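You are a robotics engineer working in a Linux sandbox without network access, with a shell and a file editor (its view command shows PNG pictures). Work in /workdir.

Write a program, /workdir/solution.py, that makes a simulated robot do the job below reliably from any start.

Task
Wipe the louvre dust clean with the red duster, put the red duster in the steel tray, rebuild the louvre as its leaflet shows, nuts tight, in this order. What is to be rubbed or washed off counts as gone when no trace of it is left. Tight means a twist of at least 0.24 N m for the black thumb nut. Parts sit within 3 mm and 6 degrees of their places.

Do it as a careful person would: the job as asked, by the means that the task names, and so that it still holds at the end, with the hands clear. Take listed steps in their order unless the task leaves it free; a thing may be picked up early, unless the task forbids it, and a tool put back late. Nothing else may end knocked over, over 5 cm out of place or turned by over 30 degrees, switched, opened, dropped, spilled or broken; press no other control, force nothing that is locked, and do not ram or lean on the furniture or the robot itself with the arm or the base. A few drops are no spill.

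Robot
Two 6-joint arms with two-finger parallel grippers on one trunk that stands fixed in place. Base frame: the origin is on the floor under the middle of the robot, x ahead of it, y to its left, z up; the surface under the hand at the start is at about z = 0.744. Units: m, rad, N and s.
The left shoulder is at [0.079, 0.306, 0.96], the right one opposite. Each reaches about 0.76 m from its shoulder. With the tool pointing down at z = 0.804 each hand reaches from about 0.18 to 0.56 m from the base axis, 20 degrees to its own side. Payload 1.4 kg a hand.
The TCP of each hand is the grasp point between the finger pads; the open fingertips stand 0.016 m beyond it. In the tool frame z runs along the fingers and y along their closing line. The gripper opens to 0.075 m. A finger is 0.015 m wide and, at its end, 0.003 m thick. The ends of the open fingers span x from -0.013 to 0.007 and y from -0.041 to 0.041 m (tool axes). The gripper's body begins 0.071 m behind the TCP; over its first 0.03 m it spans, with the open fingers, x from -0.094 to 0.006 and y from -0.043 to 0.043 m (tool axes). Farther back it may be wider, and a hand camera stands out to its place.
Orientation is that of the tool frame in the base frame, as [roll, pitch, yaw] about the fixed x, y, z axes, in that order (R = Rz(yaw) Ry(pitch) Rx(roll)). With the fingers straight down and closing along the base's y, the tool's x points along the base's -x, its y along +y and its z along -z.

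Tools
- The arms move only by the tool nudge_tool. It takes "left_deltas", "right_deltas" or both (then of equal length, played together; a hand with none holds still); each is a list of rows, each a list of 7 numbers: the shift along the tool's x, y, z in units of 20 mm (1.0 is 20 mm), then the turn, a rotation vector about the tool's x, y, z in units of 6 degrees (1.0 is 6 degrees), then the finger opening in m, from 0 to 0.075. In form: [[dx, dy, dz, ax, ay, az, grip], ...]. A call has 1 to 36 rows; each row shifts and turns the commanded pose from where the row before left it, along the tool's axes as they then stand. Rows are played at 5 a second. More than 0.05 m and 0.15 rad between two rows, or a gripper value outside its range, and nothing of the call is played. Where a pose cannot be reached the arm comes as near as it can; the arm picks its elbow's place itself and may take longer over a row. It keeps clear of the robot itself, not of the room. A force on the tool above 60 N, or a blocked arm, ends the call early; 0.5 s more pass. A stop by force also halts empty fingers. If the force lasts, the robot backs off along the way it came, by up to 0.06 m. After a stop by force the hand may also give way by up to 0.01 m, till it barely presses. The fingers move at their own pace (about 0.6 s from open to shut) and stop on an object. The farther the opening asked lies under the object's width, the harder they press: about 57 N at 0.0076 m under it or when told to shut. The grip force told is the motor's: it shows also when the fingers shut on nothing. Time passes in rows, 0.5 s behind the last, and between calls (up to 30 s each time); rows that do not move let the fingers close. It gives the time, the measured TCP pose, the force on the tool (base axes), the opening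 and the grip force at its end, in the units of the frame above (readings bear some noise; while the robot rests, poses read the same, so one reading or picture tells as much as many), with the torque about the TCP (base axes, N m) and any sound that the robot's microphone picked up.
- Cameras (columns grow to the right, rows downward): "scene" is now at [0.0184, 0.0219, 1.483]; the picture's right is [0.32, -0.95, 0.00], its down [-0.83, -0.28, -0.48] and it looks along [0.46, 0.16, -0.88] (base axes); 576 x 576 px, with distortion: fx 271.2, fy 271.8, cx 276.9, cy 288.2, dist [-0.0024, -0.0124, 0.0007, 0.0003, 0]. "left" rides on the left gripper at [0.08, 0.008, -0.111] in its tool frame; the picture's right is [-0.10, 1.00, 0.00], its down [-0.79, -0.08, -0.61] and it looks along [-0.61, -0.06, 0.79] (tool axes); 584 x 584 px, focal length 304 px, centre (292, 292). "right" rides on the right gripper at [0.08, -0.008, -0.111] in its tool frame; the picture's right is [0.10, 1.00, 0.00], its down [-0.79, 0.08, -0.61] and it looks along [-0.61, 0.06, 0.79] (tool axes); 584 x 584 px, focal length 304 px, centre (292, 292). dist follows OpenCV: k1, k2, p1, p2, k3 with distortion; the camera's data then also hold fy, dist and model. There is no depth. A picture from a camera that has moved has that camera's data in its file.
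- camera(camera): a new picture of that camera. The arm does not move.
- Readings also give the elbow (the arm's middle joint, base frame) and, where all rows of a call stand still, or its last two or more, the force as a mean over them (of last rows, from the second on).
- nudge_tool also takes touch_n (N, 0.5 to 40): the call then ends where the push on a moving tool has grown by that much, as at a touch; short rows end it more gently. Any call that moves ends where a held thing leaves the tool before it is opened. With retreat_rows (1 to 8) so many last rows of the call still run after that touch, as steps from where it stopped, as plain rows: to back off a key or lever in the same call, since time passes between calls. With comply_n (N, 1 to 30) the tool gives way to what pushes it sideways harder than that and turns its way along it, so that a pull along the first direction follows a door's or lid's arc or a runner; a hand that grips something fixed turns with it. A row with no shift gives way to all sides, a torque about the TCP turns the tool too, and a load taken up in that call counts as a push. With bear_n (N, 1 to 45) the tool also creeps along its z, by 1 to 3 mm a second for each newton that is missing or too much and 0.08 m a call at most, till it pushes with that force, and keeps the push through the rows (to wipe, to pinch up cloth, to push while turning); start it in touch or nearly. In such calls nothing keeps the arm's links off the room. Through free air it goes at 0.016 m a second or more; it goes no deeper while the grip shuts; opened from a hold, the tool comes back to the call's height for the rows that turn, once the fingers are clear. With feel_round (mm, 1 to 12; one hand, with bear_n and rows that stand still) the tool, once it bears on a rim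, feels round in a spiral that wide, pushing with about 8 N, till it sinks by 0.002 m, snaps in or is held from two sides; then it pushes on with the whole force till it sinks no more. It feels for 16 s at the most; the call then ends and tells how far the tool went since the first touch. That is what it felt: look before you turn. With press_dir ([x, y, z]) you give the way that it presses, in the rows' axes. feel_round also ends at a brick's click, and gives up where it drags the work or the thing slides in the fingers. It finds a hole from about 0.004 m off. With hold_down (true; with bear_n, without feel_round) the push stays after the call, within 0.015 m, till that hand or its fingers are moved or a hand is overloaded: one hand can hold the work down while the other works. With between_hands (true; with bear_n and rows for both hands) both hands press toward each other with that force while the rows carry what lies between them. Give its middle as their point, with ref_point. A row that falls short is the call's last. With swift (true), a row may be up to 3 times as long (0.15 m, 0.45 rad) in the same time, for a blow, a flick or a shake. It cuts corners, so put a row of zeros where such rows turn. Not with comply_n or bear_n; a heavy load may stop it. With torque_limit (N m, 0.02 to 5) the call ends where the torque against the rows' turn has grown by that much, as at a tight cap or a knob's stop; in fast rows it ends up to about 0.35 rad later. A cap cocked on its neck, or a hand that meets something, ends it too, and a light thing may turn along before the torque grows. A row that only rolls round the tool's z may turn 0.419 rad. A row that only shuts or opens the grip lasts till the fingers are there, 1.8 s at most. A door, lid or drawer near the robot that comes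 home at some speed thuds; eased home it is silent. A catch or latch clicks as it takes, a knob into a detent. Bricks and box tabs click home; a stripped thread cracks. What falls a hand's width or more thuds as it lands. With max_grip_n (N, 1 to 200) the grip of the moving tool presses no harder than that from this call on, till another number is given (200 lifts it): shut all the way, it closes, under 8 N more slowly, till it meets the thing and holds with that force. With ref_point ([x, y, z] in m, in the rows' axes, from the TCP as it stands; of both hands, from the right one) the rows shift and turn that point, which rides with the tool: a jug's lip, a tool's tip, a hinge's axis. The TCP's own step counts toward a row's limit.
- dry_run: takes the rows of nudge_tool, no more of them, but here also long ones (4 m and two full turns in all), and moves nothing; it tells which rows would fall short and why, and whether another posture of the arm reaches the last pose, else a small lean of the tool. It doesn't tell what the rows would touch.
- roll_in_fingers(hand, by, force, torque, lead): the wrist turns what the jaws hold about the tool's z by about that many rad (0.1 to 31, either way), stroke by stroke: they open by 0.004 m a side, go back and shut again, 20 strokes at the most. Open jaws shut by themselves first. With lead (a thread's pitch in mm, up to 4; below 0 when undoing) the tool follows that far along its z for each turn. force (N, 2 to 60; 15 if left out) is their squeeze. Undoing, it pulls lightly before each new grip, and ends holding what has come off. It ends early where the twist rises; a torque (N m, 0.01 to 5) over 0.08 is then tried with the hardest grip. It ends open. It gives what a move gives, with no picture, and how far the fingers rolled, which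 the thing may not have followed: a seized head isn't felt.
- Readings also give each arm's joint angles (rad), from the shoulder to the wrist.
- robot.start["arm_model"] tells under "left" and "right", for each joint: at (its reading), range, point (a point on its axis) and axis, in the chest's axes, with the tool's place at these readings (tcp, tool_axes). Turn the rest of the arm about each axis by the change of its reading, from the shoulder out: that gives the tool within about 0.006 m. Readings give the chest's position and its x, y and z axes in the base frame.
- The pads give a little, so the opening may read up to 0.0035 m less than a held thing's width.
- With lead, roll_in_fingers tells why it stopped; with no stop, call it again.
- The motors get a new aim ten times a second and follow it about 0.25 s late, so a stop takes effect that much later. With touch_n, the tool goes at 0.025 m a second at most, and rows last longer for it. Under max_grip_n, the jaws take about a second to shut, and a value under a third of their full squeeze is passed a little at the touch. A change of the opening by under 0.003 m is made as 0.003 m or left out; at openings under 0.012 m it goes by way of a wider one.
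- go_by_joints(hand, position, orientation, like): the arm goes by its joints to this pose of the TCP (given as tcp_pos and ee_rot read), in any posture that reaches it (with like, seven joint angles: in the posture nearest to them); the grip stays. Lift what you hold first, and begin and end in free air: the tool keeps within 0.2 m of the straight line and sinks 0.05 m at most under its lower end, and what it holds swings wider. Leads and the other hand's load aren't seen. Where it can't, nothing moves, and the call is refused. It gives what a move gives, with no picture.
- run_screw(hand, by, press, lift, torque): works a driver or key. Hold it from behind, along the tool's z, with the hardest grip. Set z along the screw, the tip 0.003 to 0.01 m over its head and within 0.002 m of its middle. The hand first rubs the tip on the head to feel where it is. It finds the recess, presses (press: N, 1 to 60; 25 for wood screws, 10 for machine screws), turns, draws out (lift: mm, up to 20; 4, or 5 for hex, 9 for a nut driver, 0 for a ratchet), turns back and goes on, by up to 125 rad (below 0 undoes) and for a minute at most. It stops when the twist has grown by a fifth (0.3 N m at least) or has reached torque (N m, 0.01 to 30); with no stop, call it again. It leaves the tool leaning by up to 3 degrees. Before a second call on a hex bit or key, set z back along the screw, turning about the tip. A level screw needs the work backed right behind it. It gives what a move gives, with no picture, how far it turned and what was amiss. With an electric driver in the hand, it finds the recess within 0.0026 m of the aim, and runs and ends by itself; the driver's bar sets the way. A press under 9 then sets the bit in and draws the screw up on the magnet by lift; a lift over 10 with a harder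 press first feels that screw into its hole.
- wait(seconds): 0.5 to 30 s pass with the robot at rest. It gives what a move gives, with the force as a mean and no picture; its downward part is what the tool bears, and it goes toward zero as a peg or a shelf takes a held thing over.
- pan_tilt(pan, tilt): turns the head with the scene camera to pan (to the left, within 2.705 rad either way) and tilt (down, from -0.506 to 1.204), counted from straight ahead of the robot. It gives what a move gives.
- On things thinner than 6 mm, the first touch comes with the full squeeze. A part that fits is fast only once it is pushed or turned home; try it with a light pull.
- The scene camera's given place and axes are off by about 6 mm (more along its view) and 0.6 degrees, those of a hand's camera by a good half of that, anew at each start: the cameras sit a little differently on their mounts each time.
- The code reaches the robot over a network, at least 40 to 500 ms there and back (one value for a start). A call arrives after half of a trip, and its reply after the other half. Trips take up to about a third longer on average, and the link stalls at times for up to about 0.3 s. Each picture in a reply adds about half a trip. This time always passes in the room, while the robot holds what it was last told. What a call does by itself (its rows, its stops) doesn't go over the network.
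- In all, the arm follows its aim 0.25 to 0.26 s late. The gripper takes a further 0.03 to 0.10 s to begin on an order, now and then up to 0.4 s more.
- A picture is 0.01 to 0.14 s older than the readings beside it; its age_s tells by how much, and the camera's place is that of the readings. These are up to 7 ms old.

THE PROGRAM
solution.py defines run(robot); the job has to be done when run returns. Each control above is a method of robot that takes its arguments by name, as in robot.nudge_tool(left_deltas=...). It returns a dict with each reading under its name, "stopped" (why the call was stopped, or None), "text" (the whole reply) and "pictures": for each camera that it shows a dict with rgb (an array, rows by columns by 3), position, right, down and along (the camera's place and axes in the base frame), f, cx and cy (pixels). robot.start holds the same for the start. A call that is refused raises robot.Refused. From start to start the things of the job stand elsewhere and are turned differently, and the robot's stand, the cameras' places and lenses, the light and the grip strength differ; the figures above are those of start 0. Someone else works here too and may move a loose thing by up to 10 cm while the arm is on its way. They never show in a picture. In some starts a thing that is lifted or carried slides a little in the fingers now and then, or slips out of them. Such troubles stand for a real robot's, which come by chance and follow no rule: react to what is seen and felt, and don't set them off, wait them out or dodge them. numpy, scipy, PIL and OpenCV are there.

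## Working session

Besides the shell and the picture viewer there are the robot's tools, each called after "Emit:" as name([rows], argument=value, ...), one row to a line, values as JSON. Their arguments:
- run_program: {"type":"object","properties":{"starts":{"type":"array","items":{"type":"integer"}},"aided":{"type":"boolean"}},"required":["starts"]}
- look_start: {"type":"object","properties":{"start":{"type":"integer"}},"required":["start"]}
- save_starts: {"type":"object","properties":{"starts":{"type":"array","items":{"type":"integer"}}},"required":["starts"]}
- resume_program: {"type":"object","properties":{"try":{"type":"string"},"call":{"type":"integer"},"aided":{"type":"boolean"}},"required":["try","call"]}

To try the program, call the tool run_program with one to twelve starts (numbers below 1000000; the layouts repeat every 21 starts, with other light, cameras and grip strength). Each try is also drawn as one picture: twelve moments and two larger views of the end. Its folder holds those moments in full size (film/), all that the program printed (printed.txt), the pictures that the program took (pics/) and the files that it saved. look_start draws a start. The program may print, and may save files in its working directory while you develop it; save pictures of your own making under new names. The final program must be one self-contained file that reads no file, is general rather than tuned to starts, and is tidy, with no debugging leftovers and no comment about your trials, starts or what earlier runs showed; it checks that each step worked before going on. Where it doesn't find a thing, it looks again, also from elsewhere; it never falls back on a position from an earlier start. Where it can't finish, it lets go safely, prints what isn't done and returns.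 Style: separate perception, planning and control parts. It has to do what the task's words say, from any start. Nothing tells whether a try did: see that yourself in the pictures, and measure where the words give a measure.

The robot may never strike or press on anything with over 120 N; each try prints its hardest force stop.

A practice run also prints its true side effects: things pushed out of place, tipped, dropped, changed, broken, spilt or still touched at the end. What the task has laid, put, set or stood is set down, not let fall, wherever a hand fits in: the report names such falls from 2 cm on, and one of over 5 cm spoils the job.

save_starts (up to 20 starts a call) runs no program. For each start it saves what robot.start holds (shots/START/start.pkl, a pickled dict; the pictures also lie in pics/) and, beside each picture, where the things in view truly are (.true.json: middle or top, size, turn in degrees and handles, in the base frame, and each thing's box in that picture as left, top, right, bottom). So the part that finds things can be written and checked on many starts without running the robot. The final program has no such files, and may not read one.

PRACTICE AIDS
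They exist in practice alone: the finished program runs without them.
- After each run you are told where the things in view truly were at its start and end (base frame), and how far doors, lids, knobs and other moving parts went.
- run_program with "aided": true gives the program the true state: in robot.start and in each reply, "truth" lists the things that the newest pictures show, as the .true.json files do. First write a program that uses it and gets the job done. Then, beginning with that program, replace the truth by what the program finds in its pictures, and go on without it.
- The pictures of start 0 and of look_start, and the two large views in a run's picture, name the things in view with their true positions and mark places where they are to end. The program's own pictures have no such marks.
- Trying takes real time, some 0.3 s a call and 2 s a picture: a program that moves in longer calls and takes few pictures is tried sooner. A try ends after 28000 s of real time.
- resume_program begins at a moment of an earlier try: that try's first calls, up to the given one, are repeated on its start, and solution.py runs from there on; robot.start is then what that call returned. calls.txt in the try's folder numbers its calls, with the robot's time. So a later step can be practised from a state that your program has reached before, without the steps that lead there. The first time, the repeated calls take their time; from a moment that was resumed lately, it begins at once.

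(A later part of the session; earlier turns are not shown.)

```bash
cd /workdir/dev && python t15.py 0,0,584,440 0.8 3 022_start14 362,365 022_start28 97 022_start31 566,689,692; cd ..; ./lg 022_start28 97 112 | cut -c1-200; ./lg 022_start31 567 580 | cut -c1-200
```

```text
97 held fit 12/35/150 [0 0 0 0 0.1 -0] ['true' ([-19.5 113.6 30.0] 13)] mine [14.3 113 35.8 0.3]
107  poise [0.2 -8.4 0.7 10.2] |[-12.4 1.6 24] 17.3
108 comb 4.0
110  SLID vane [-3 -1 -0] tilt 10 h 25 |[-13 1 21.5] 15.6
111 comb 7.0
```

View /workdir/v/a.png

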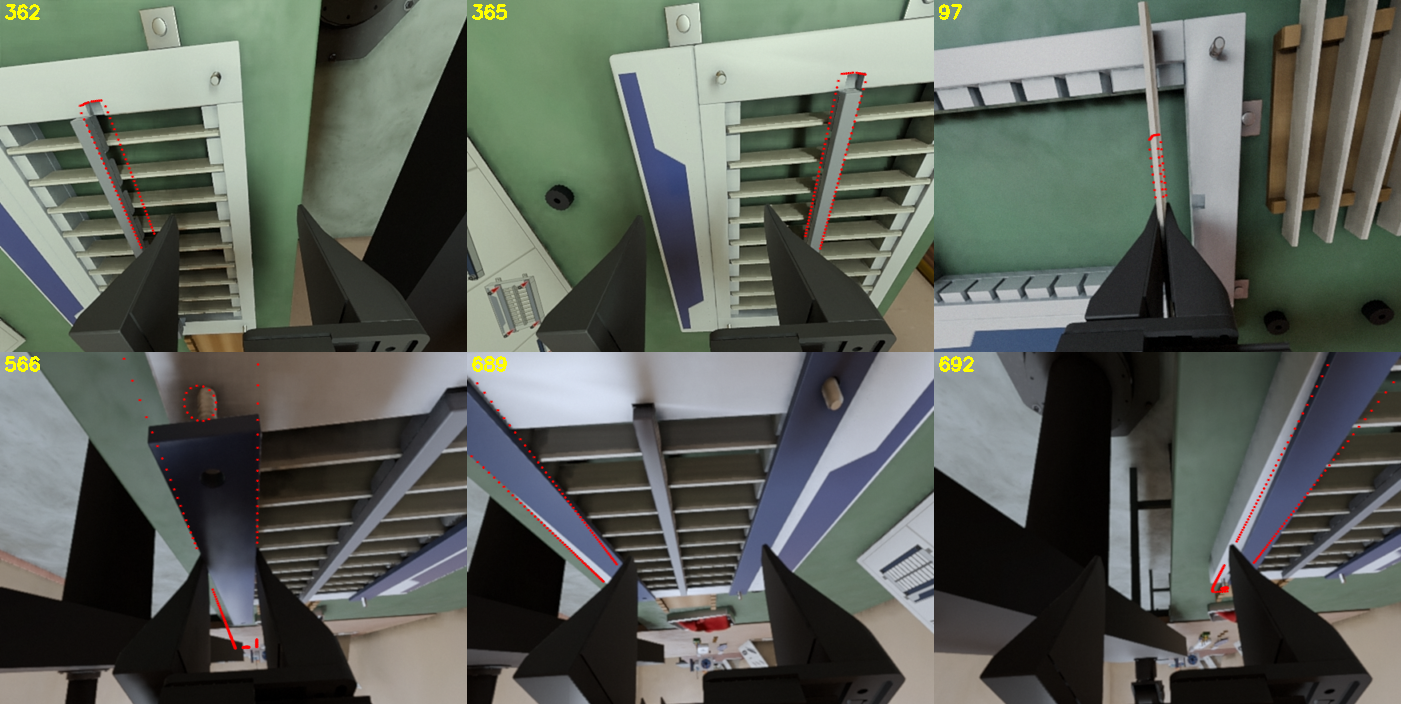

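```bash
cd /workdir && ./lg 022_start26 46 62 pic | cut -c1-170; grep -h -B6 "LOST" runs/020*/log.txt | grep -E "grasp|fingers|LOST|SLID|STOPPED|press" | cut -c1-150 | sed -E 's/ +/ /g' | head -40; echo; grep -h SLID runs/02[02]*/log.txt | awk '{print $3}' | sort | uniq -c; grep -c SLID runs/022*/log.txt | tr '\n' ' ' | sed 's/runs.022_start//g; s/.log.txt//g'; ./lg 022_start28 85 88 pic | cut -c1-200;  grep -m1 stock runs/022_start28/log.txt | cut -c1-330; cd dev;  python t15.py 0,0,584,440 0.8 3 022_start28 88 022_start26 49 022_start30 353
```

```text
46 stock duster(5-419) tray(4-424) [1 1 2 9 1 4]
46 in tray True ((1.0) array([0.09 5.44]))
46 == clearing the frame's opening t 111.5 real 390
48 pic left [-38 -13.9 151.9] yaw 3.6 tilt 8.6 roll -0.6 frame (548 564) rest [0.06 0.05 -0.12 0.04 0.1 0.18]
48 stock nut(126) nut(42-41) [1 1 2 9 1 4]
51 pic left [16.6 -39.5 46.9] yaw 0.0 tilt 10.3 roll -0.3 frame (276 280) rest [0.09 0.1 -0.04 0.44 0.08 -0.04]
51 stock nut(127) nut(43-41) [1 1 2 9 1 4]
51 grasp left 0.01 [40.4 -41 -17.1] yaw 0.0 tilt 10.0 roll 0.0 -> [157.9 218.8 -16.5] yaw 30.0 tilt 10.0 roll 0.0 |[-2.1 0.5 -0.4] 1.0
55 fingers 0.0218 31.3
56 STOPPED nudge_tool stopped in row 8 (left hand): the held thing left the tool; the commanded pose is now the measured one {}
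56  LOST thumb nut 0.0007 [47 -40 33]
56 TROUBLE the left arm stopped: stopped in row 8 (left hand): the held thing left the tool; the commanded pose is now the measured one
57 fingers 0.0129 0.0 |[0 -0.4 -0] -1.8
60 pic left [-37.8 -17 100.2] yaw 2.6 tilt 17.1 roll 0.0 frame (512 519) rest [0.08 -0.18 0.11 -0.37 0.33 0.3]
60 stock nut(-20-89) nut(127) [1 1 2 9 1 4]
[321] grasp left 1.85 [-34.7 441.4 -4.3] yaw 3.9 tilt 14.9 roll 5.0 -> [86.1 75.3 16.5] yaw -90.0 tilt 14.9 roll 5.0
[324] press [-3.2 -0. -2.2] 1.0
[325] press [-2.2 -0.1 -1.9] -1.2
[326] fingers 0.0281 50.8
[327] STOPPED nudge_tool stopped in row 7 (left hand): the held thing left the tool; the commanded pose is now the measured one {}
[327] LOST trim strip 0.0 [ 42. 447. 34.]
[326] grasp left 1.18 [191.7 51.1 -15.3] yaw -64.2 tilt 20.0 roll 0.0 -> [ 0. 74.2 12.1] yaw -90.0 tilt 20.0 roll 0.0
[329] press [-0.3 1.8 -1.7] 0.3
[330] fingers 0.0091 51.5
[332] STOPPED nudge_tool stopped in row 3 (left hand): the held thing left the tool; the commanded pose is now the measured one {}
[332] LOST tie bar 0.0 [181. -4. 71.]
[385] press [ 1.2 -1.7 4.1] 3.6
[391] grasp right 2.91 [-45.3 -76.5 17. ] yaw 89.9 tilt 10.0 roll -5.0 -> [ 86.1 -74.4 17. ] yaw 90.0 tilt 10.0 roll -5.0
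[394] press [ 0.3 -0.1 -0.3] 0.9
[395] fingers 0.0281 51.8
[397] STOPPED nudge_tool stopped in row 7 (right hand): the held thing left the tool; the commanded pose is now the measured one {}
[397] LOST trim strip 0.0 [84. 1. 61.]

     40 bar
     46 nut
     84 strip
     91 vane
14:3 15:10 16:11 17:11 18:14 24:11 25:15 26:11 27:11 28:4 30:7 31:22 
85 pic left [-35.3 -11.1 95] yaw 2.9 tilt 17.4 roll 0.3 frame (506 516) rest [0.12 -0.02 0.04 0.08 -0.16 0.28]
85 stock [1 1 2 9 1 4]
85 == fitting vane 1 t 180.3 real 473
88 pic left [-53.6 311.1 54.2] yaw 2.8 tilt -10.4 roll 0.3 frame (109 111) rest [-0.01 -0.05 0.05 0.23 0.21 0.23]
88 stock vane(-9314) vane(-44286) vane(-24261) [1 1 2 9 1 4]
88 grasp left 1.84 [-22.6 313.6 -5.7] yaw 2.9 tilt -10.0 roll 0.0 -> [-13.6 112 -3.1] yaw -0.0 tilt -10.0 roll 0.0
[5] stock duster(162,-283) tray(48,-504) strip(57,410) strip(60,470) vane(-41,234) vane(-46,312) vane(-7,-251) vane(-40,208) vane(-13,-226) vane(-2,-277) vane(7,-302) vane(-44,286) vane(-43,260) bar(258,32) nut(-3,3) nut(145,320) nut(192,150) [1, 1, 2, 9, 1, 3]
```

View /workdir/v/a.png

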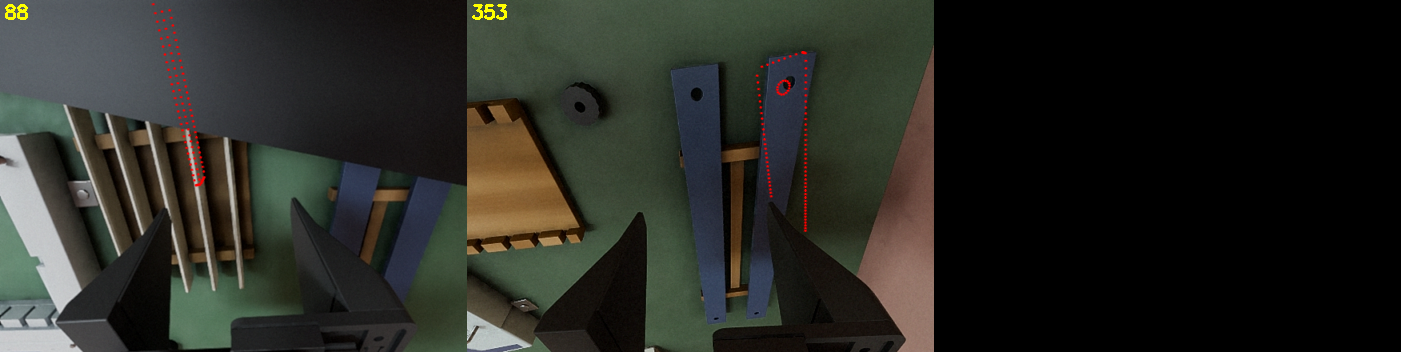

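```bash
cd /workdir && cat dev/ed.py && ls runs/020_start4/pics | wc -l && cd dev && python - <<'E'
from ed import *
sub('30',('''            corners = corners[self.in_camera(corners)[:, 2] > 0.01]
            if len(corners) > 2:
                hull = cv2.convexHull(np.clip(self.project(corners), -3000, 3000).astype(np.int32))
''','''            depths = self.in_camera(corners)[:, 2] - 0.015
            ahead, behind = grid(np.flatnonzero(depths > 0), np.flatnonzero(depths <= 0))
            cuts = corners[ahead] + (corners[behind] - corners[ahead]) * (depths[ahead] / (depths[ahead] - depths[behind]))[:, None]
            corners = np.vstack([corners[depths > 0], cuts])
            if len(corners) > 2:
                hull = cv2.convexHull(np.clip(self.project(corners), -30000, 30000).astype(np.int32))
'''))
E
grep -n -A4 "^def grid" ../src/10_geometry.py; cat > t21.py <<'E'
from dv import *
run='022_start28';d=data(run);r=[r for r in d['pics'] if r['n']==88][0];p=getpic(run,r);room=room_at(d,r)
p.cover([room.platform.corners()],10)
print([(place_of(t.place)*1000).round() for t in things_in(p.without(room.all_but(VANE)),VANE,room.area_round(np.array([-.04,.31]),.2))])
sheet([canvas(p,0.7,True)[:300]],'a',1)
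E
python t21.py
cat > t22.py <<'E'
from dv import *
import re,lib
def cases(pattern):
    for path in sorted(glob.glob('/workdir/runs/'+pattern)):
        run=path.split('/')[-1];d=data(run)
        for l in open(path+'/log.txt'):
            m=re.match(r"\[(\d+)\] sits (\w+) \['true', \((\[.*\]), (\w+)\)",l)
            if not m: continue
            n=int(m[1]);rs=[r for r in d['pics'] if r['n']<=n][-2:];true=np.array(eval(m[3]))*MM;room=room_at(d,rs[0])
            ts=[t for t in room.things if t.on_frame and not t.fitted] or [t for t in room.things if t.part is NUT and t.fitted]
            t=min(ts,key=lambda t:norm(place_of(t.place)[:2]-true[:2]))
            off=(true+t.part.size[2]/2*UP-place_of(t.place))/MM+[0,0,1]
            yield run,n,rs,room,t,off,eval(m[4]),m[2]=='True'
if __name__=='__main__':
  from multiprocessing import Pool
  def one(c):
    run,n,rs,room,t,off,tilt,old=c;part=PARTS[t.part.name];seat=SEATS[part]
    ps=[getpic(run,r) for r in rs];screens=[o.box() for o in room.things if o.fitted and o is not t]
    lib.DBG=[];seen=seated_place(ps,part,t.place,seat.misfits,seat.tones,screens)
    ok=seen is not None and seat.holds(t.place,seen);good=abs(off[2])<2.6 and norm(off[:2])<5.5
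    return part.name,run[:3]+'_'+run[9:],n,good,ok,off.round(),tilt,None if seen is None else (untwist(inv(t.place)@seen)*[57,57,57,1e3,1e3,1e3]).round(1)[1:],lib.DBG
  C=[c for c in cases(sys.argv[1]) if re.search(sys.argv[2],c[4].part.name)]
  with Pool(2) as P: R=P.map(one,C)
  for name in set(r[0] for r in R): print(name,{(g,o):sum(r[0]==name and r[3]==g and r[4]==o for r in R) for g in(True,False) for o in(True,False)})
  for r in R:
    if r[3]!=r[4] or len(sys.argv)>3 and not r[3]: print(*r)
  pickle.dump(R,open('/tmp/R.pkl','wb'))
E
```

```text
def sub(f,*pairs):
    import glob
    f=glob.glob('/workdir/src/%s*'%f)[0] if f[0].isdigit() else '/workdir/'+f
    s=open(f).read()
    for a,b in pairs:
        assert a in s,(f,a);s=s.replace(a,b)
    open(f,'w').write(s)
def cut(f,a,b,new):
    import glob
    f=glob.glob('/workdir/src/%s*'%f)[0] if f[0].isdigit() else '/workdir/'+f
    s=open(f).read();i=s.index(a);j=s.index(b,i+1) if b else len(s);open(f,'w').write(s[:i]+new+s[j:])
350
85:def grid(*ranges):
86-    return [axis.ravel() for axis in np.meshgrid(*ranges, indexing="ij")]
87-
88-
89-def span(limit, step):
[array([ -9., 314.,  -3.]), array([-44., 286.,  -3.])]
```

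View /workdir/v/a.png

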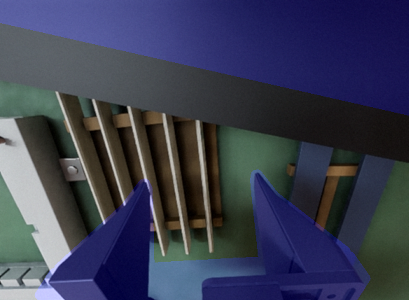

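```bash
cd /workdir/dev && cat > t21.py <<'E'
from dv import *
ims=[]
for run in ('022_start28','022_start26','022_start30','022_start15'):
    d=data(run);room=room_at(d,d['pics'][0]);B=d['base'];L=[]
    line=apply(B,np.c_[np.full(84,0.145),np.arange(-.415,.42,.01),np.full(84,0.895)])
    for r in d['pics']:
        if r['cam']=='scene': continue
        loc=apply(inv(r['camera']),line);px=loc[:,:2]/loc[:,2:]
        if ((loc[:,2]>0)&(abs(px[:,0])<.9)&(px[:,1]>-.85)&(px[:,1]<-.1)).sum()>6: L.append(r)
    L.sort(key=lambda r:r['camera'][2,3])
    for r in (L[0],L[-1]):
        p=getpic(run,r);o=canvas(p,.6);o=np.clip(o*1.6,0,255).astype(np.uint8)
        for dx,c in((0,(255,0,0)),(.01,(255,255,0)),(.02,(0,255,255))): dots(o,p,(line+dx*B[:3,0])[p.in_camera(line)[:,2]>.01],c,.6)
        ims.append(label(o[:260].copy(),f"{run[-2:]} {(apply(inv(B),[p.eye])[0]*1000).round()}"))
sheet(ims,'a',4)
E
python t21.py
```

```text
(no output)
```

View /workdir/v/a.png

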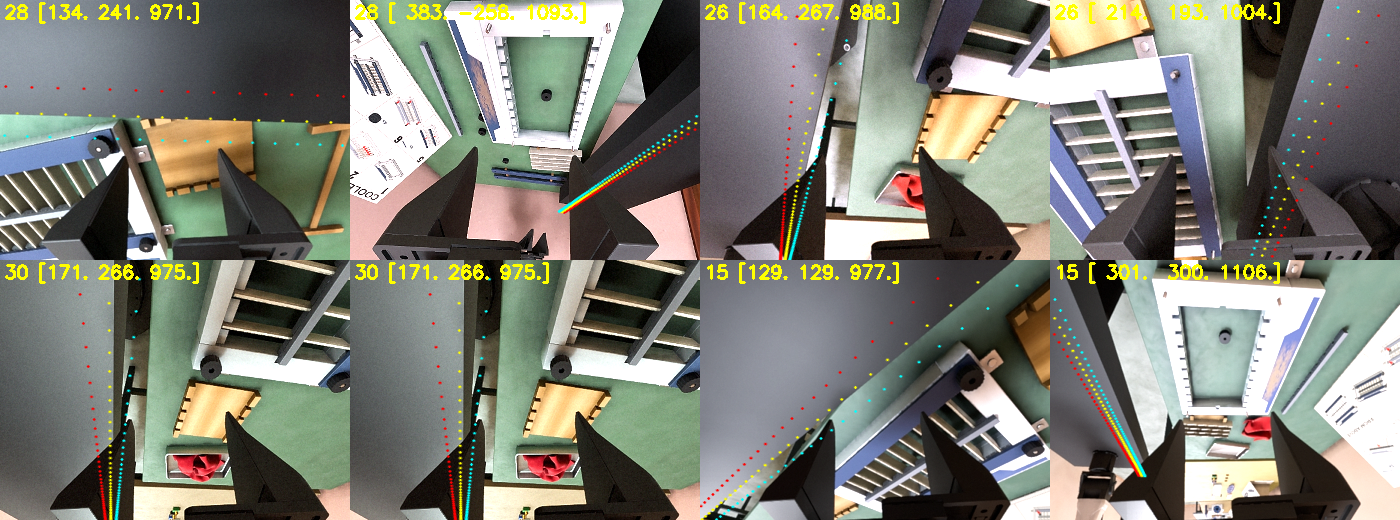

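```bash
cd /workdir/dev && python - <<'E'
from ed import *
sub('20',('''    def corners(self):
        return apply(self.middle, np.array(list(itertools.product((-1, 1), repeat=3))) * self.half)''','''    def corners(self, margin=0.0):
        return apply(self.middle, np.array(list(itertools.product((-1, 1), repeat=3))) * (self.half + margin))'''))
sub('60',('pose([0.03, 0, 0.895]), (0.23, 0.83, 0.04)','pose([0.036, 0, 0.882]), (0.24, 0.83, 0.05)'))
sub('80',('[self.room.platform.corners()], 10)','[self.room.platform.corners(0.01)], 10)'))
cut('50','def seated_place','def held_place','''def ends_of(part, place):
    return apply(place, np.outer([-0.5, 0.5], [part.size[0], 0, 0]))


def fit_to_views(pictures, part, place, doubt, **options):
    """One pose that suits several pictures, and the share of the part's edges that they show there."""
    for picture in pictures:
        fit = Fit(picture, part, place, doubt, **options)
        place, doubt = fit.place, np.linalg.inv(np.linalg.inv(doubt) + fit.information / 4) + spread(0.05, 0.15)
    fits = [Fit(picture, part, place, spread((0.3, 0.1, 0.1), 0.3), **options) for picture in pictures]
    return place, np.mean([fit.share if fit.seen > 0.15 * fit.total else 0.3 for fit in fits])


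def seated_place(pictures, part, goal, misfits, tones, screens):
    """Where a part is seen that should be in its seat, or None. Either end may have missed by one of the misfits."""
    sunk = [Box(raised(block.middle, block.half[2] - 0.005), 2 * block.half) for block in FRAME_BLOCKS]
    results = []
    for near, far in itertools.product(np.vstack([np.zeros(3), *misfits]), repeat=2):
        _, yaw, pitch = (far - near) / part.size[0]
        missed = near.any() or far.any()
        place = goal @ pose((near + far) / 2, rot_about(2, yaw) @ rot_about(1, -pitch))
        doubt = spread((0.5, min(0.003 / part.size[0] / DEG, 1), 0.25 + 0.5 * missed), (0.7 + 2 * missed, 0.5 + missed, 2))
        place, share = fit_to_views(pictures, part, place, doubt, screens=sunk + screens, tones=tones)
        results.append((share - 0.06 * missed, place))
    share, place = max(results, key=lambda result: result[0])
    DBG.append(np.round([results[0][0], share], 2))
    return place if share > 0.3 else None


''')
cut('85','class Seat','class Fitter','''class Seat:
    """How a kind of part goes into its place, and where an end of it may stay (aside, up) if it does not.

    Lengths are in mm, and heights count from where the part ends.
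    """

    def __init__(self, part, tones, misfits, clear, entry, rest=0, play=0.8, bias=0, leads_with=0, pitch=0, shown_at=0):
        self.part, self.tones, self.pitch = part, tones, pitch * DEG
        self.misfits = [np.array([0, aside, up]) * MM for aside, up in misfits]
        self.clear, self.entry, self.rest, self.play, self.bias, self.shown_at = np.array([clear, entry, rest, play, bias, shown_at]) * MM
        self.key = pose([leads_with * MM, 0, -part.size[2]])

    def holds(self, goal, place):
        """Whether a part that is seen at this place is down in the seat."""
        misses = ends_of(self.part, inv(goal) @ place) - ends_of(self.part, pose())
        return bool(np.abs(misses[:, 1]).max() < 0.004 and misses[:, 2].max() < max(0.0045, self.clear / 4))


SEATS = {seat.part: seat for seat in (
    Seat(VANE, ["light", "yellow"], [(0, 26)], clear=26, entry=22, play=1.1, bias=1.4, shown_at=15),
    Seat(BAR, ["dark", "blue"], [(0, 8), (5, 8), (-5, 8)], clear=8, entry=8, shown_at=-14),
    Seat(STRIP, ["blue", "dark"], [(0, 20), (20, 0), (-20, 0)], clear=20, entry=20, leads_with=-148.5, pitch=-4),
    Seat(NUT, ["dark"], [], clear=14, entry=14, rest=5.5, bias=0.8))}


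''')
E
time python t22.py '02[02]*' . v 2>&1 | sed -E 's/ +/ /g; s/\. / /g; s/array//g'
```

```text
vane {(True, True): np.int64(204), (True, False): np.int64(9), (False, True): np.int64(0), (False, False): np.int64(5)}
trim strip {(True, True): np.int64(42), (True, False): np.int64(0), (False, True): np.int64(0), (False, False): np.int64(1)}
tie bar {(True, True): np.int64(20), (True, False): np.int64(0), (False, True): np.int64(6), (False, False): np.int64(11)}
thumb nut {(True, True): np.int64(41), (True, False): np.int64(9), (False, True): np.int64(31), (False, False): np.int64(87)}
thumb nut 020_1 490 False False [ 35 91 -41.] 0 [-0.5 0 0.6 -0.4 6.2] [([0.76, 0.76])]
thumb nut 020_1 547 False True [ 35 91 -41.] 0 [-0.1 0 0.5 -0.5 0.6] [([0.95, 0.95])]
thumb nut 020_1 617 False False [1 2 7.] 0 [-0.3 0 0.2 0.5 6.5] [([0.64, 0.64])]
thumb nut 020_1 808 False True [175 2 1.] 0 [-0 -0 0.6 0.3 -0.6] [([0.33, 0.33])]
thumb nut 020_10 527 False False [ -5 190 -41.] 0 [-0.7 0 0.8 -0.3 6 ] [([0.67, 0.67])]
thumb nut 020_10 572 False True [ -5 190 -41.] 0 [-0.1 -0 0.6 -0.5 0.6] [([0.99, 0.99])]
thumb nut 020_10 613 False True [0 1 7.] 0 [ 0.2 0 -0.1 -0.3 0.4] [([0.33, 0.33])]
thumb nut 020_10 684 False False [ 174 -296 1.] 0 [-0.2 0 -0.3 -0.4 6.1] [([0.7, 0.7])]
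thumb nut 020_10 763 False False [174 1 1.] 0 [-0.3 0 -0.6 0.3 6 ] [([0.8, 0.8])]
vane 020_12 288 True False [-0 0 0.] 0 [ 0.1 -0.1 -0.6 -0.5 27.9] [([0.51, 0.6 ])]
vane 020_12 408 True False [1 1 0.] 0 [ 0.1 -0 0.4 0.3 27.9] [([0.43, 0.57])]
vane 020_12 489 False False [-7 1 8.] 13 [12.1 0.6 -2.6 0.5 9.1] [([0.15, 0.43])]
vane 020_12 532 True False [0 1 0.] 0 [ 0.2 0.1 -0.6 0.4 27.9] [([0.4 , 0.56])]
tie bar 020_12 615 False False [-0 -0 4.] 2 [-1.3 -0.2 0.1 -0.1 5.3] [([0.76, 0.76])]
thumb nut 020_12 752 False False [ 68 149 -42.] 0 [-0.4 0 0.8 0.1 5.9] [([0.62, 0.62])]
thumb nut 020_12 791 False True [ 68 149 -42.] 0 [ 0 0 -0 -0.4 1.3] [([0.84, 0.84])]
thumb nut 020_12 825 False True [-1 -0 6.] 0 [ 0.2 0 -0.3 -0.1 -1.7] [([0.35, 0.35])]
thumb nut 020_12 905 False False [ -1 297 -0.] 0 [-0.2 0 -0.4 0.1 6 ] [([0.75, 0.75])]
tie bar 020_13 253 False False [2 2 5.] 1 [ 0.9 0.2 -0.8 -1.3 5.3] [([0.52, 0.57])]
tie bar 020_13 288 False False [3 2 5.] 1 [ 0.8 0.2 -0.8 -2 5.6] [([0.49, 0.54])]
thumb nut 020_13 432 False False [3 1 7.] 0 [-0.4 0 0.6 -0 6.3] [([0.64, 0.64])]
thumb nut 020_13 506 False False [ 3 298 1.] 0 [-0.3 0 0.2 0.4 6.2] [([0.67, 0.67])]
thumb nut 020_13 592 False False [2 3 7.] 0 None [([0.2, 0.2])]
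thumb nut 020_2 475 False True [ 26 357 -41.] 0 [ 0.1 0 -0.3 -0.4 -1 ] [([0.35, 0.35])]
thumb nut 020_2 562 False False [ 26 654 -41.] 0 [-0.4 0 0.1 0.7 6.2] [([0.7, 0.7])]
thumb nut 020_2 592 False False [ 26 357 -41.] 0 None [([0.3, 0.3])]
thumb nut 020_2 620 False True [200 357 -41.] 0 [-0.2 0 -0.3 0.4 -0.6] [([0.39, 0.39])]
thumb nut 020_2 653 False True [ 26 357 -41.] 0 [-0 0 0.3 0 0.8] [([0.65, 0.65])]
thumb nut 020_2 685 False False [ 26 357 -41.] 0 None [([0.3, 0.3])]
thumb nut 020_2 720 False False [-1 1 7.] 0 [-0.1 0 -0.2 0 5.8] [([0.72, 0.72])]
thumb nut 020_3 551 False False [ 94 141 -41.] 0 [-0.6 0 0.2 0.1 5.3] [([0.6, 0.6])]
thumb nut 020_3 622 False True [ 94 438 -41.] 0 [ 0.3 0 -0.1 0.1 -0.7] [([0.37, 0.37])]
thumb nut 020_3 694 False False [ 94 141 -41.] 0 None [([0.3, 0.3])]
thumb nut 020_3 776 False True [ 0 -1 7.] 0 [-0.5 -0 0.5 0.6 3.1] [([0.32, 0.32])]
thumb nut 020_3 894 False False [ 2 -0 7.] 0 [ 0 -0 -0.2 0.3 5.8] [([0.69, 0.69])]
thumb nut 020_4 571 False False [-195 27 -41.] 0 [-0.1 -0 0.1 -0.1 6.1] [([0.75, 0.75])]
thumb nut 020_4 627 False True [-195 27 -41.] 0 [ 1 0 0.3 -0.1 0.3] [([0.9, 0.9])]
thumb nut 020_4 665 False False [2 2 7.] 0 [-0.5 0 0.1 0.5 6.2] [([0.82, 0.82])]
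thumb nut 020_4 778 False False [ 21 -14 -5.] 0 None [([0.2, 0.2])]
thumb nut 020_5 478 False False [ 80 142 -42.] 0 [-0.5 0 0.8 -0.5 5.6] [([0.72, 0.72])]
thumb nut 020_5 509 False True [ 80 142 -42.] 0 [-0.1 0 0.7 -0.6 -0 ] [([1., 1.])]
thumb nut 020_5 559 False False [ 80 439 -42.] 0 [-0.3 0 0.2 0.6 6 ] [([0.62, 0.62])]
thumb nut 020_5 588 False False [ 80 142 -42.] 0 None [([0.3, 0.3])]
thumb nut 020_5 627 False False [254 142 -42.] 0 [ 0.1 -0 -0.1 0.2 6.2] [([0.78, 0.78])]
thumb nut 020_5 656 False True [ 80 142 -42.] 0 [ 0.9 0 -0 -0.1 0.3] [([0.88, 0.88])]
thumb nut 020_5 687 False False [-1 2 6.] 0 [ 0.1 -0 -0.6 -0.5 5.9] [([0.84, 0.84])]
thumb nut 020_6 567 False False [ 171 -114 -41.] 0 [-0.4 0 0.6 0 6.3] [([0.64, 0.64])]
thumb nut 020_6 599 False True [ 171 -114 -41.] 0 [ 0.1 -0 0.5 -0.1 0.6] [([0.84, 0.84])]
thumb nut 020_6 633 False False [ 30 -228 -41.] 0 [-0.2 0 0.6 0.3 6.7] [([0.73, 0.73])]
thumb nut 020_6 662 False True [ 30 -228 -41.] 0 [-0.1 0 0.9 0.3 0.9] [([0.95, 0.95])]
thumb nut 020_6 693 False False [1 1 7.] 0 [-0 0 -0.9 0.3 6.6] [([0.77, 0.77])]
thumb nut 020_6 799 False False [9 6 4.] 90 None [([0.13, 0.13])]
vane 020_7 147 True False [-1 -0 0.] 0 [ 0.3 0 -1.1 -0.2 29.8] [([0.42, 0.42])]
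thumb nut 020_7 425 False False [ 1 -0 7.] 0 [ 0 -0 0.8 -0 6 ] [([0.98, 0.98])]
thumb nut 020_7 506 False False [2 1 7.] 0 [ 0.4 -0 0 0.5 6.3] [([0.81, 0.81])]
thumb nut 020_7 664 False False [174 -0 1.] 0 [-0.4 0 0.2 -0.7 5.6] [([0.69, 0.69])]
thumb nut 020_7 731 False False [176 1 1.] 0 [ 0 -0 -1 -0.4 6.9] [([0.75, 0.75])]
thumb nut 020_8 542 False True [133 45 -41.] 0 [ 0.2 0 0 -0.3 -0.7] [([0.37, 0.37])]
thumb nut 020_8 575 False True [133 45 -41.] 0 [-0.1 -0 0.6 -0.4 0.5] [([0.95, 0.95])]
thumb nut 020_8 604 False True [-0 2 7.] 0 [ 0.3 -0 -0.6 -0.1 -0.1] [([0.44, 0.44])]
thumb nut 020_8 689 False False [307 45 -41.] 0 [ 0.2 -0 -0.1 -0 6 ] [([0.93, 0.93])]
thumb nut 020_8 769 False False [-1 2 7.] 0 [ 0.7 0 -0 0.1 6 ] [([0.98, 0.98])]
thumb nut 020_9 483 False False [-206 315 -41.] 0 [-0.5 0 0.7 -0.3 6.1] [([0.77, 0.77])]
thumb nut 020_9 552 False False [-206 612 -41.] 0 [-0.4 0 0.5 0.6 6.2] [([0.64, 0.64])]
thumb nut 020_9 581 False False [-206 315 -41.] 0 None [([0.3, 0.3])]
thumb nut 020_9 641 False False [-32 315 -41.] 0 None [([0.22, 0.22])]
thumb nut 020_9 686 False False [-32 315 -41.] 0 None [([0.11, 0.11])]
thumb nut 020_9 717 False False [-1 -0 7.] 0 [-0.3 0 -0.1 0.5 5.1] [([0.62, 0.62])]
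tie bar 022_14 365 False False [6 7 8.] 0 [ 0 0.5 7.1 -5.1 8.2] [([0.65, 0.68])]
thumb nut 022_14 481 False False [1 1 7.] 0 [-0.3 0 0.5 -0.3 5.7] [([0.69, 0.69])]
thumb nut 022_14 543 False False [ 1 298 1.] 0 [-0.2 0 -0.1 0.3 6 ] [([0.62, 0.62])]
thumb nut 022_14 575 True False [1 1 1.] 0 None [([0.3, 0.3])]
thumb nut 022_14 604 False False [176 1 1.] 0 [-0.2 0 -0.5 -0 5.9] [([0.65, 0.65])]
thumb nut 022_14 669 False False [176 298 1.] 0 [ 0.1 -0 -0.2 0.6 5.9] [([0.8, 0.8])]
tie bar 022_15 386 False False [2 0 5.] 1 [-1.3 0.3 -1.2 1.4 5.7] [([0.66, 0.67])]
thumb nut 022_15 514 False False [ 80 366 -41.] 0 [-0.4 0 0.2 -0.4 5.6] [([0.64, 0.64])]
thumb nut 022_15 577 False False [-129 653 -41.] 0 [-0.1 0 0.3 0.5 5.5] [([0.74, 0.74])]
thumb nut 022_15 623 False True [-129 356 -41.] 0 [-0.1 0 -0 0 0.7] [([0.62, 0.62])]
thumb nut 022_15 651 False False [-1 -2 7.] 0 [-0.3 -0 0.3 -0.5 5.3] [([0.56, 0.56])]
thumb nut 022_15 716 False False [10 12 1.] 0 None [([0.17, 0.17])]
vane 022_16 188 False False [-2 2 13.] 9 [ 9.3 -0.2 -0.7 0.2 14.3] [([0.07, 0.51])]
vane 022_16 280 False False [-1 1 13.] 9 [ 9.2 -0.4 1.1 0.2 14.3] [([0.19, 0.52])]
thumb nut 022_16 548 False False [158 36 -41.] 0 [-0.3 0 0.1 -0 5.7] [([0.74, 0.74])]
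thumb nut 022_16 581 False True [158 36 -41.] 0 [ 0.1 -0 -0.1 -0.2 0.2] [([0.86, 0.86])]
thumb nut 022_16 612 False False [158 333 -41.] 0 [-0.3 0 -0.1 0.3 5.4] [([0.56, 0.56])]
thumb nut 022_16 643 False False [158 36 -41.] 0 None [([0.3, 0.3])]
thumb nut 022_16 667 False False [333 36 -41.] 0 [-0.3 0 0 0.3 4.9] [([0.66, 0.66])]
thumb nut 022_16 700 False False [158 36 -41.] 0 None [([0.3, 0.3])]
thumb nut 022_16 729 False False [1 3 7.] 0 None [([0.24, 0.24])]
thumb nut 022_17 500 False False [1 1 7.] 0 [-0.3 -0 0.2 -0.3 6.2] [([0.66, 0.66])]
thumb nut 022_17 561 False False [1 2 7.] 0 [-0.3 0 -0 0.4 6.3] [([0.74, 0.74])]
thumb nut 022_17 623 False True [176 1 1.] 0 [ 0.2 -0 -0.4 -0.2 -1 ] [([0.37, 0.37])]
thumb nut 022_17 653 True False [1 1 1.] 0 None [([0.3, 0.3])]
thumb nut 022_17 681 False False [176 2 1.] 0 [ 0.1 -0 -1 0.2 6.7] [([0.66, 0.66])]
thumb nut 022_17 721 True False [1 2 1.] 0 None [([0.3, 0.3])]
vane 022_18 284 True False [-1 3 0.] 0 [ 0.4 -0.1 -1 1.1 29.7] [([0.38, 0.4 ])]
vane 022_18 315 True False [-2 2 0.] 0 [ 0 -0 -0 2.9 27 ] [([0.43, 0.45])]
tie bar 022_18 543 False False [1 2 5.] 1 [-1.7 0 0.2 0.6 5.5] [([0.71, 0.72])]
tie bar 022_18 578 False False [2 1 5.] 1 [-1.7 0.2 0.7 0.8 5.4] [([0.72, 0.72])]
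tie bar 022_18 617 False False [2 1 5.] 1 [-1.8 0.2 -1 1 5.5] [([0.67, 0.68])]
tie bar 022_18 654 False False [2 1 5.] 1 [-1.4 0.5 0.7 1.5 5.1] [([0.67, 0.7 ])]
tie bar 022_18 692 False False [2 2 5.] 1 [-1.7 0.4 -1.2 1.4 5.5] [([0.67, 0.72])]
tie bar 022_18 734 False False [1 2 5.] 3 [-1.1 0.1 0.9 0.4 4.6] [([0.74, 0.74])]
thumb nut 022_18 839 False False [2 1 7.] 0 [-0.4 0 0.1 -0.2 5.8] [([0.64, 0.64])]
tie bar 022_18 868 False True [ 89 150 8.] 0 [ 0.6 0.2 -0.3 0.3 3.1] [([0.59, 0.59])]
tie bar 022_18 897 False True [ 89 150 8.] 0 [-0.1 0 0.3 0.1 0.9] [([0.54, 0.54])]
tie bar 022_18 931 False True [ 89 150 8.] 0 [-0.9 -0.3 0 0.9 -0.1] [([0.58, 0.58])]
thumb nut 022_18 968 False False [2 2 7.] 0 [-0.5 0 0.3 -0.3 5.8] [([0.77, 0.77])]
tie bar 022_18 1001 False True [-85 151 8.] 0 [-0.4 0.2 -0.2 -0.1 0.4] [([0.87, 0.87])]
tie bar 022_18 1028 False True [-85 151 8.] 0 [-0.3 0.1 -0 -0.1 0.8] [([0.65, 0.65])]
tie bar 022_18 1059 False True [-85 151 8.] 0 [-0.1 0.1 -0.4 0 1.7] [([0.76, 0.76])]
thumb nut 022_24 509 False False [ 98 140 -41.] 0 [-0.3 0 0.1 -0.1 5.9] [([0.64, 0.64])]
thumb nut 022_24 541 False True [ 98 140 -41.] 0 [-0.1 0 0.3 -0.4 -0 ] [([1., 1.])]
thumb nut 022_24 568 False True [ 98 437 -41.] 0 [ 0.3 0 -0.4 -0.1 -0.6] [([0.37, 0.37])]
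thumb nut 022_24 597 False False [ 98 140 -41.] 0 None [([0.3, 0.3])]
thumb nut 022_24 628 False True [2 2 7.] 0 [-0.5 -0 0.8 0.7 2 ] [([0.33, 0.33])]
thumb nut 022_24 717 False False [0 3 7.] 0 [ 0.2 -0 0.1 -0.1 5.3] [([0.69, 0.69])]
thumb nut 022_25 497 False False [1 1 7.] 0 [-0.6 0 -0.3 -0.3 6.2] [([0.62, 0.62])]
thumb nut 022_25 585 False False [ 1 298 1.] 0 [-0.4 0 -0.2 0.6 6.3] [([0.67, 0.67])]
thumb nut 022_25 616 True False [1 1 1.] 0 None [([0.3, 0.3])]
thumb nut 022_25 663 False False [1 2 7.] 0 [-0.2 -0 -0.1 -0.5 6.2] [([0.72, 0.72])]
thumb nut 022_25 738 False False [ 1 299 1.] 0 [-0.3 0 -0.6 0.2 6.4] [([0.58, 0.58])]
thumb nut 022_25 771 True False [1 2 1.] 0 None [([0.3, 0.3])]
thumb nut 022_26 503 False False [ 78 142 -42.] 0 [-0.3 0 0.4 -0.2 5.5] [([0.74, 0.74])]
thumb nut 022_26 532 False True [ 78 142 -42.] 0 [ 0 0 0.5 -0.5 -0.5] [([0.96, 0.96])]
thumb nut 022_26 559 False False [ 78 439 -42.] 0 [-0.2 0 -0.2 0.5 5.9] [([0.66, 0.66])]
thumb nut 022_26 589 False False [ 78 142 -42.] 0 None [([0.3, 0.3])]
thumb nut 022_26 614 False False [252 142 -42.] 0 [-0.2 0 -0.1 -0.3 5.3] [([0.72, 0.72])]
thumb nut 022_26 644 False True [ 78 142 -42.] 0 [ 0.5 0 0.1 -0.2 -0.5] [([1., 1.])]
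thumb nut 022_26 675 False False [ 1 -0 6.] 0 [-0 0 -0.8 0.4 6.3] [([0.65, 0.65])]
thumb nut 022_27 512 False False [ 171 -113 -41.] 0 [-0.3 0 0.2 -0.2 6 ] [([0.64, 0.64])]
thumb nut 022_27 544 False True [ 171 -113 -41.] 0 [ 0.7 0 0.1 -0.2 0.3] [([0.99, 0.99])]
thumb nut 022_27 569 False False [ 52 -228 -41.] 0 [-0.2 0 0 0.4 6.6] [([0.76, 0.76])]
thumb nut 022_27 600 False True [ 52 -228 -41.] 0 [-0.2 -0 0.5 0.4 0.5] [([1., 1.])]
thumb nut 022_27 628 False False [ 0 -1 7.] 0 [-0.4 0 0.4 0.6 5 ] [([0.57, 0.57])]
thumb nut 022_27 693 False False [0 1 7.] 0 [-0.6 0 0.2 0.6 6.2] [([0.65, 0.65])]
vane 022_28 129 False False [-9 2 9.] 13 [ 8.4 1.2 1.7 -1.3 11 ] [([0.06, 0.34])]
vane 022_28 157 False False [-3 1 13.] 9 [ 9.2 0.1 0.9 -0.7 12.6] [([0.03, 0.4 ])]
thumb nut 022_28 535 False False [1 0 7.] 0 [-0.2 0 0.1 -0.3 5.8] [([0.61, 0.61])]
thumb nut 022_28 596 False False [0 1 7.] 0 [ 0 0 -0.1 0.5 5.8] [([0.66, 0.66])]
thumb nut 022_28 663 False False [176 0 1.] 0 None [([0.2, 0.2])]
thumb nut 022_28 693 True False [1 0 1.] 0 None [([0.3, 0.3])]
thumb nut 022_28 718 False False [175 1 1.] 0 [-0.1 0 -0.4 0.6 6.5] [([0.7, 0.7])]
thumb nut 022_30 492 False False [1 0 7.] 0 [-0.5 0 0.4 -0.2 5.9] [([0.73, 0.73])]
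thumb nut 022_30 551 False False [ 1 297 1.] 0 [-0.2 0 -0 0.6 6.2] [([0.67, 0.67])]
thumb nut 022_30 580 True False [1 0 1.] 0 None [([0.3, 0.3])]
thumb nut 022_30 605 False False [176 0 1.] 0 [ 0.2 -0 -0.1 -0.1 6.1] [([0.89, 0.89])]
thumb nut 022_30 672 False False [176 297 1.] 0 [-0.1 0 -0.4 0.1 6 ] [([0.93, 0.93])]
thumb nut 022_30 717 True False [-1 2 1.] 0 None [([0.3, 0.3])]
vane 022_31 368 True False [0 3 1.] 1 [ 0 0 0.6 -0.2 25.4] [([0.34, 0.45])]
vane 022_31 410 True False [1 2 1.] 0 [ 0.2 -0.1 -0.9 3.9 33 ] [([0.53, 0.55])]
vane 022_31 459 True False [1 2 1.] 0 [ 0.1 -0.1 -0.7 3.9 32.6] [([0.51, 0.54])]
trim strip 022_31 692 False False [13 4 1.] 0 [-0.5 4.2 -0.3 13.2 0.3] [([0.22, 0.75])]
thumb nut 022_31 725 False False [ 13 150 -41.] 0 [-0.5 0 0.2 -0.1 5.6] [([0.66, 0.66])]
thumb nut 022_31 758 False True [ 13 150 -41.] 0 [ 0 -0 -0 -0.3 -0 ] [([1., 1.])]
thumb nut 022_31 794 False True [-1 2 7.] 0 [-0.1 -0 0.3 0.8 1.5] [([0.32, 0.32])]
thumb nut 022_31 852 False False [1 3 7.] 0 [-0.5 0 -0.8 -0 5.3] [([0.56, 0.56])]
thumb nut 022_31 922 False False [174 2 1.] 0 [ 0.9 -0 -0.3 0.2 5.8] [([0.68, 0.68])]
thumb nut 022_31 951 True False [-1 2 1.] 0 None [([0.3, 0.3])]
real	2m48.737s
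user	5m2.213s
sys	0m7.928s
```

```bash
cd /workdir/dev && python - <<'E'
from ed import *
sub('50',('''    for near, far in itertools.product(np.vstack([np.zeros(3), *misfits]), repeat=2):
''','''    for near, far in itertools.product(np.vstack([np.zeros(3), *misfits]), repeat=2):
        if min(near[2], far[2]) > 0.015:
            continue
'''))
sub('dev/t22.py',('''        for l in open(path+'/log.txt'):
''','''        for l in open(path+'/log.txt'):
            if 'CHECKPOINT' in l: step=l;rest=0.0055
            if '] driven' in l: rest=0
'''),('''            t=min(ts''','''            if 'nut' in step:
                t=Thing(NUT,pose([*STUDS[int(step.split('nut ')[1][0])-1],0.019+rest]));room.things=[o for o in room.things if norm(place_of(o.place)-place_of(t.place))>.01]
                yield run,n,rs,room,t,np.zeros(3)+9*(m[2]!='True'),0,m[2]=='True';continue
            t=min(ts'''),
('''    return part.name,run''','''    if not sys.argv[3:]:
      g={VANE:(VANE,shifted(t.place,[0,-.028,0])) if t.place[1,3]>-.1 else (BAR,flat_pose(0,0,.008,np.pi/2)),BAR:(STRIP,flat_pose((-1)**n*.0875,0,.006,np.pi/2)),STRIP:(NUT,pose([t.place[0,3],np.sign(rs[0]['tool'][1,3])*.1485,.0245]))}.get(part)
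      if g: s2=SEATS[g[0]];e=seated_place(ps,*g,s2.misfits,s2.tones,screens+[t.box()]);lib.DBG+=[g[0].name,e is not None and s2.holds(g[1],e)]
    return part.name,run'''),
("sum(r[0]==name and r[3]==g and r[4]==o for r in R) for g in(True,False) for o in(True,False)})","int(sum(r[0]==name and r[3]==g and r[4]==o for r in R)) for g in(True,False) for o in(True,False)},'\\n  low',np.sort([r[8][0][1] for r in R if r[0]==name and r[3]])[:10],'\\n  empty',np.sort([r[8][1][1] for r in R if name in r[8][2:]])[-10:],np.sort([r[8][1][1] for r in R if name in r[8][2:] and r[8][3]])[-10:])"))
E
time python t22.py '02[02]*' . 2>&1 | sed -E 's/ +/ /g; s/\. / /g; s/array//g' | head -30 | cut -c1-200
```

```text
trim strip {(True, True): 42, (True, False): 0, (False, True): 0, (False, False): 1} 
 low [0.55 0.62 0.62 0.64 0.64 0.64 0.64 0.64 0.65 0.65] 
 empty [0.5 0.5 0.5 0.51 0.51 0.52 0.52 0.53 0.55 0.58] [0.36 0.37 0.45 0.46 0.5 0.52 0.58]
tie bar {(True, True): 20, (True, False): 0, (False, True): 0, (False, False): 11} 
 low [0.54 0.67 0.68 0.69 0.69 0.7 0.71 0.71 0.72 0.74] 
 empty [0.19 0.19 0.19 0.2 0.2 0.2 0.2 0.21 0.23 0.24] []
vane {(True, True): 213, (True, False): 0, (False, True): 0, (False, False): 5} 
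 low [0.34 0.38 0.4 0.42 0.42 0.43 0.43 0.43 0.44 0.44] 
 empty [0.16 0.17 0.17 0.2 0.2 0.21 0.21 0.22 0.24 0.36] [0.36]
thumb nut {(True, True): 168, (True, False): 2, (False, True): 0, (False, False): 4} 
 low [0.22 0.48 0.56 0.56 0.56 0.56 0.57 0.57 0.58 0.59] 
 empty [0.12 0.12 0.12 0.13 0.14 0.14 0.21 0.26 0.3 0.3 ] []
thumb nut 020_9 641 True False [0 0 0.] 0 None [([0.22, 0.22])]
thumb nut 020_9 717 True False [0 0 0.] 0 [-0 0 -0.1 0.3 5.1] [([0.56, 0.56])]
real	3m44.407s
user	6m49.797s
sys	0m7.962s
```

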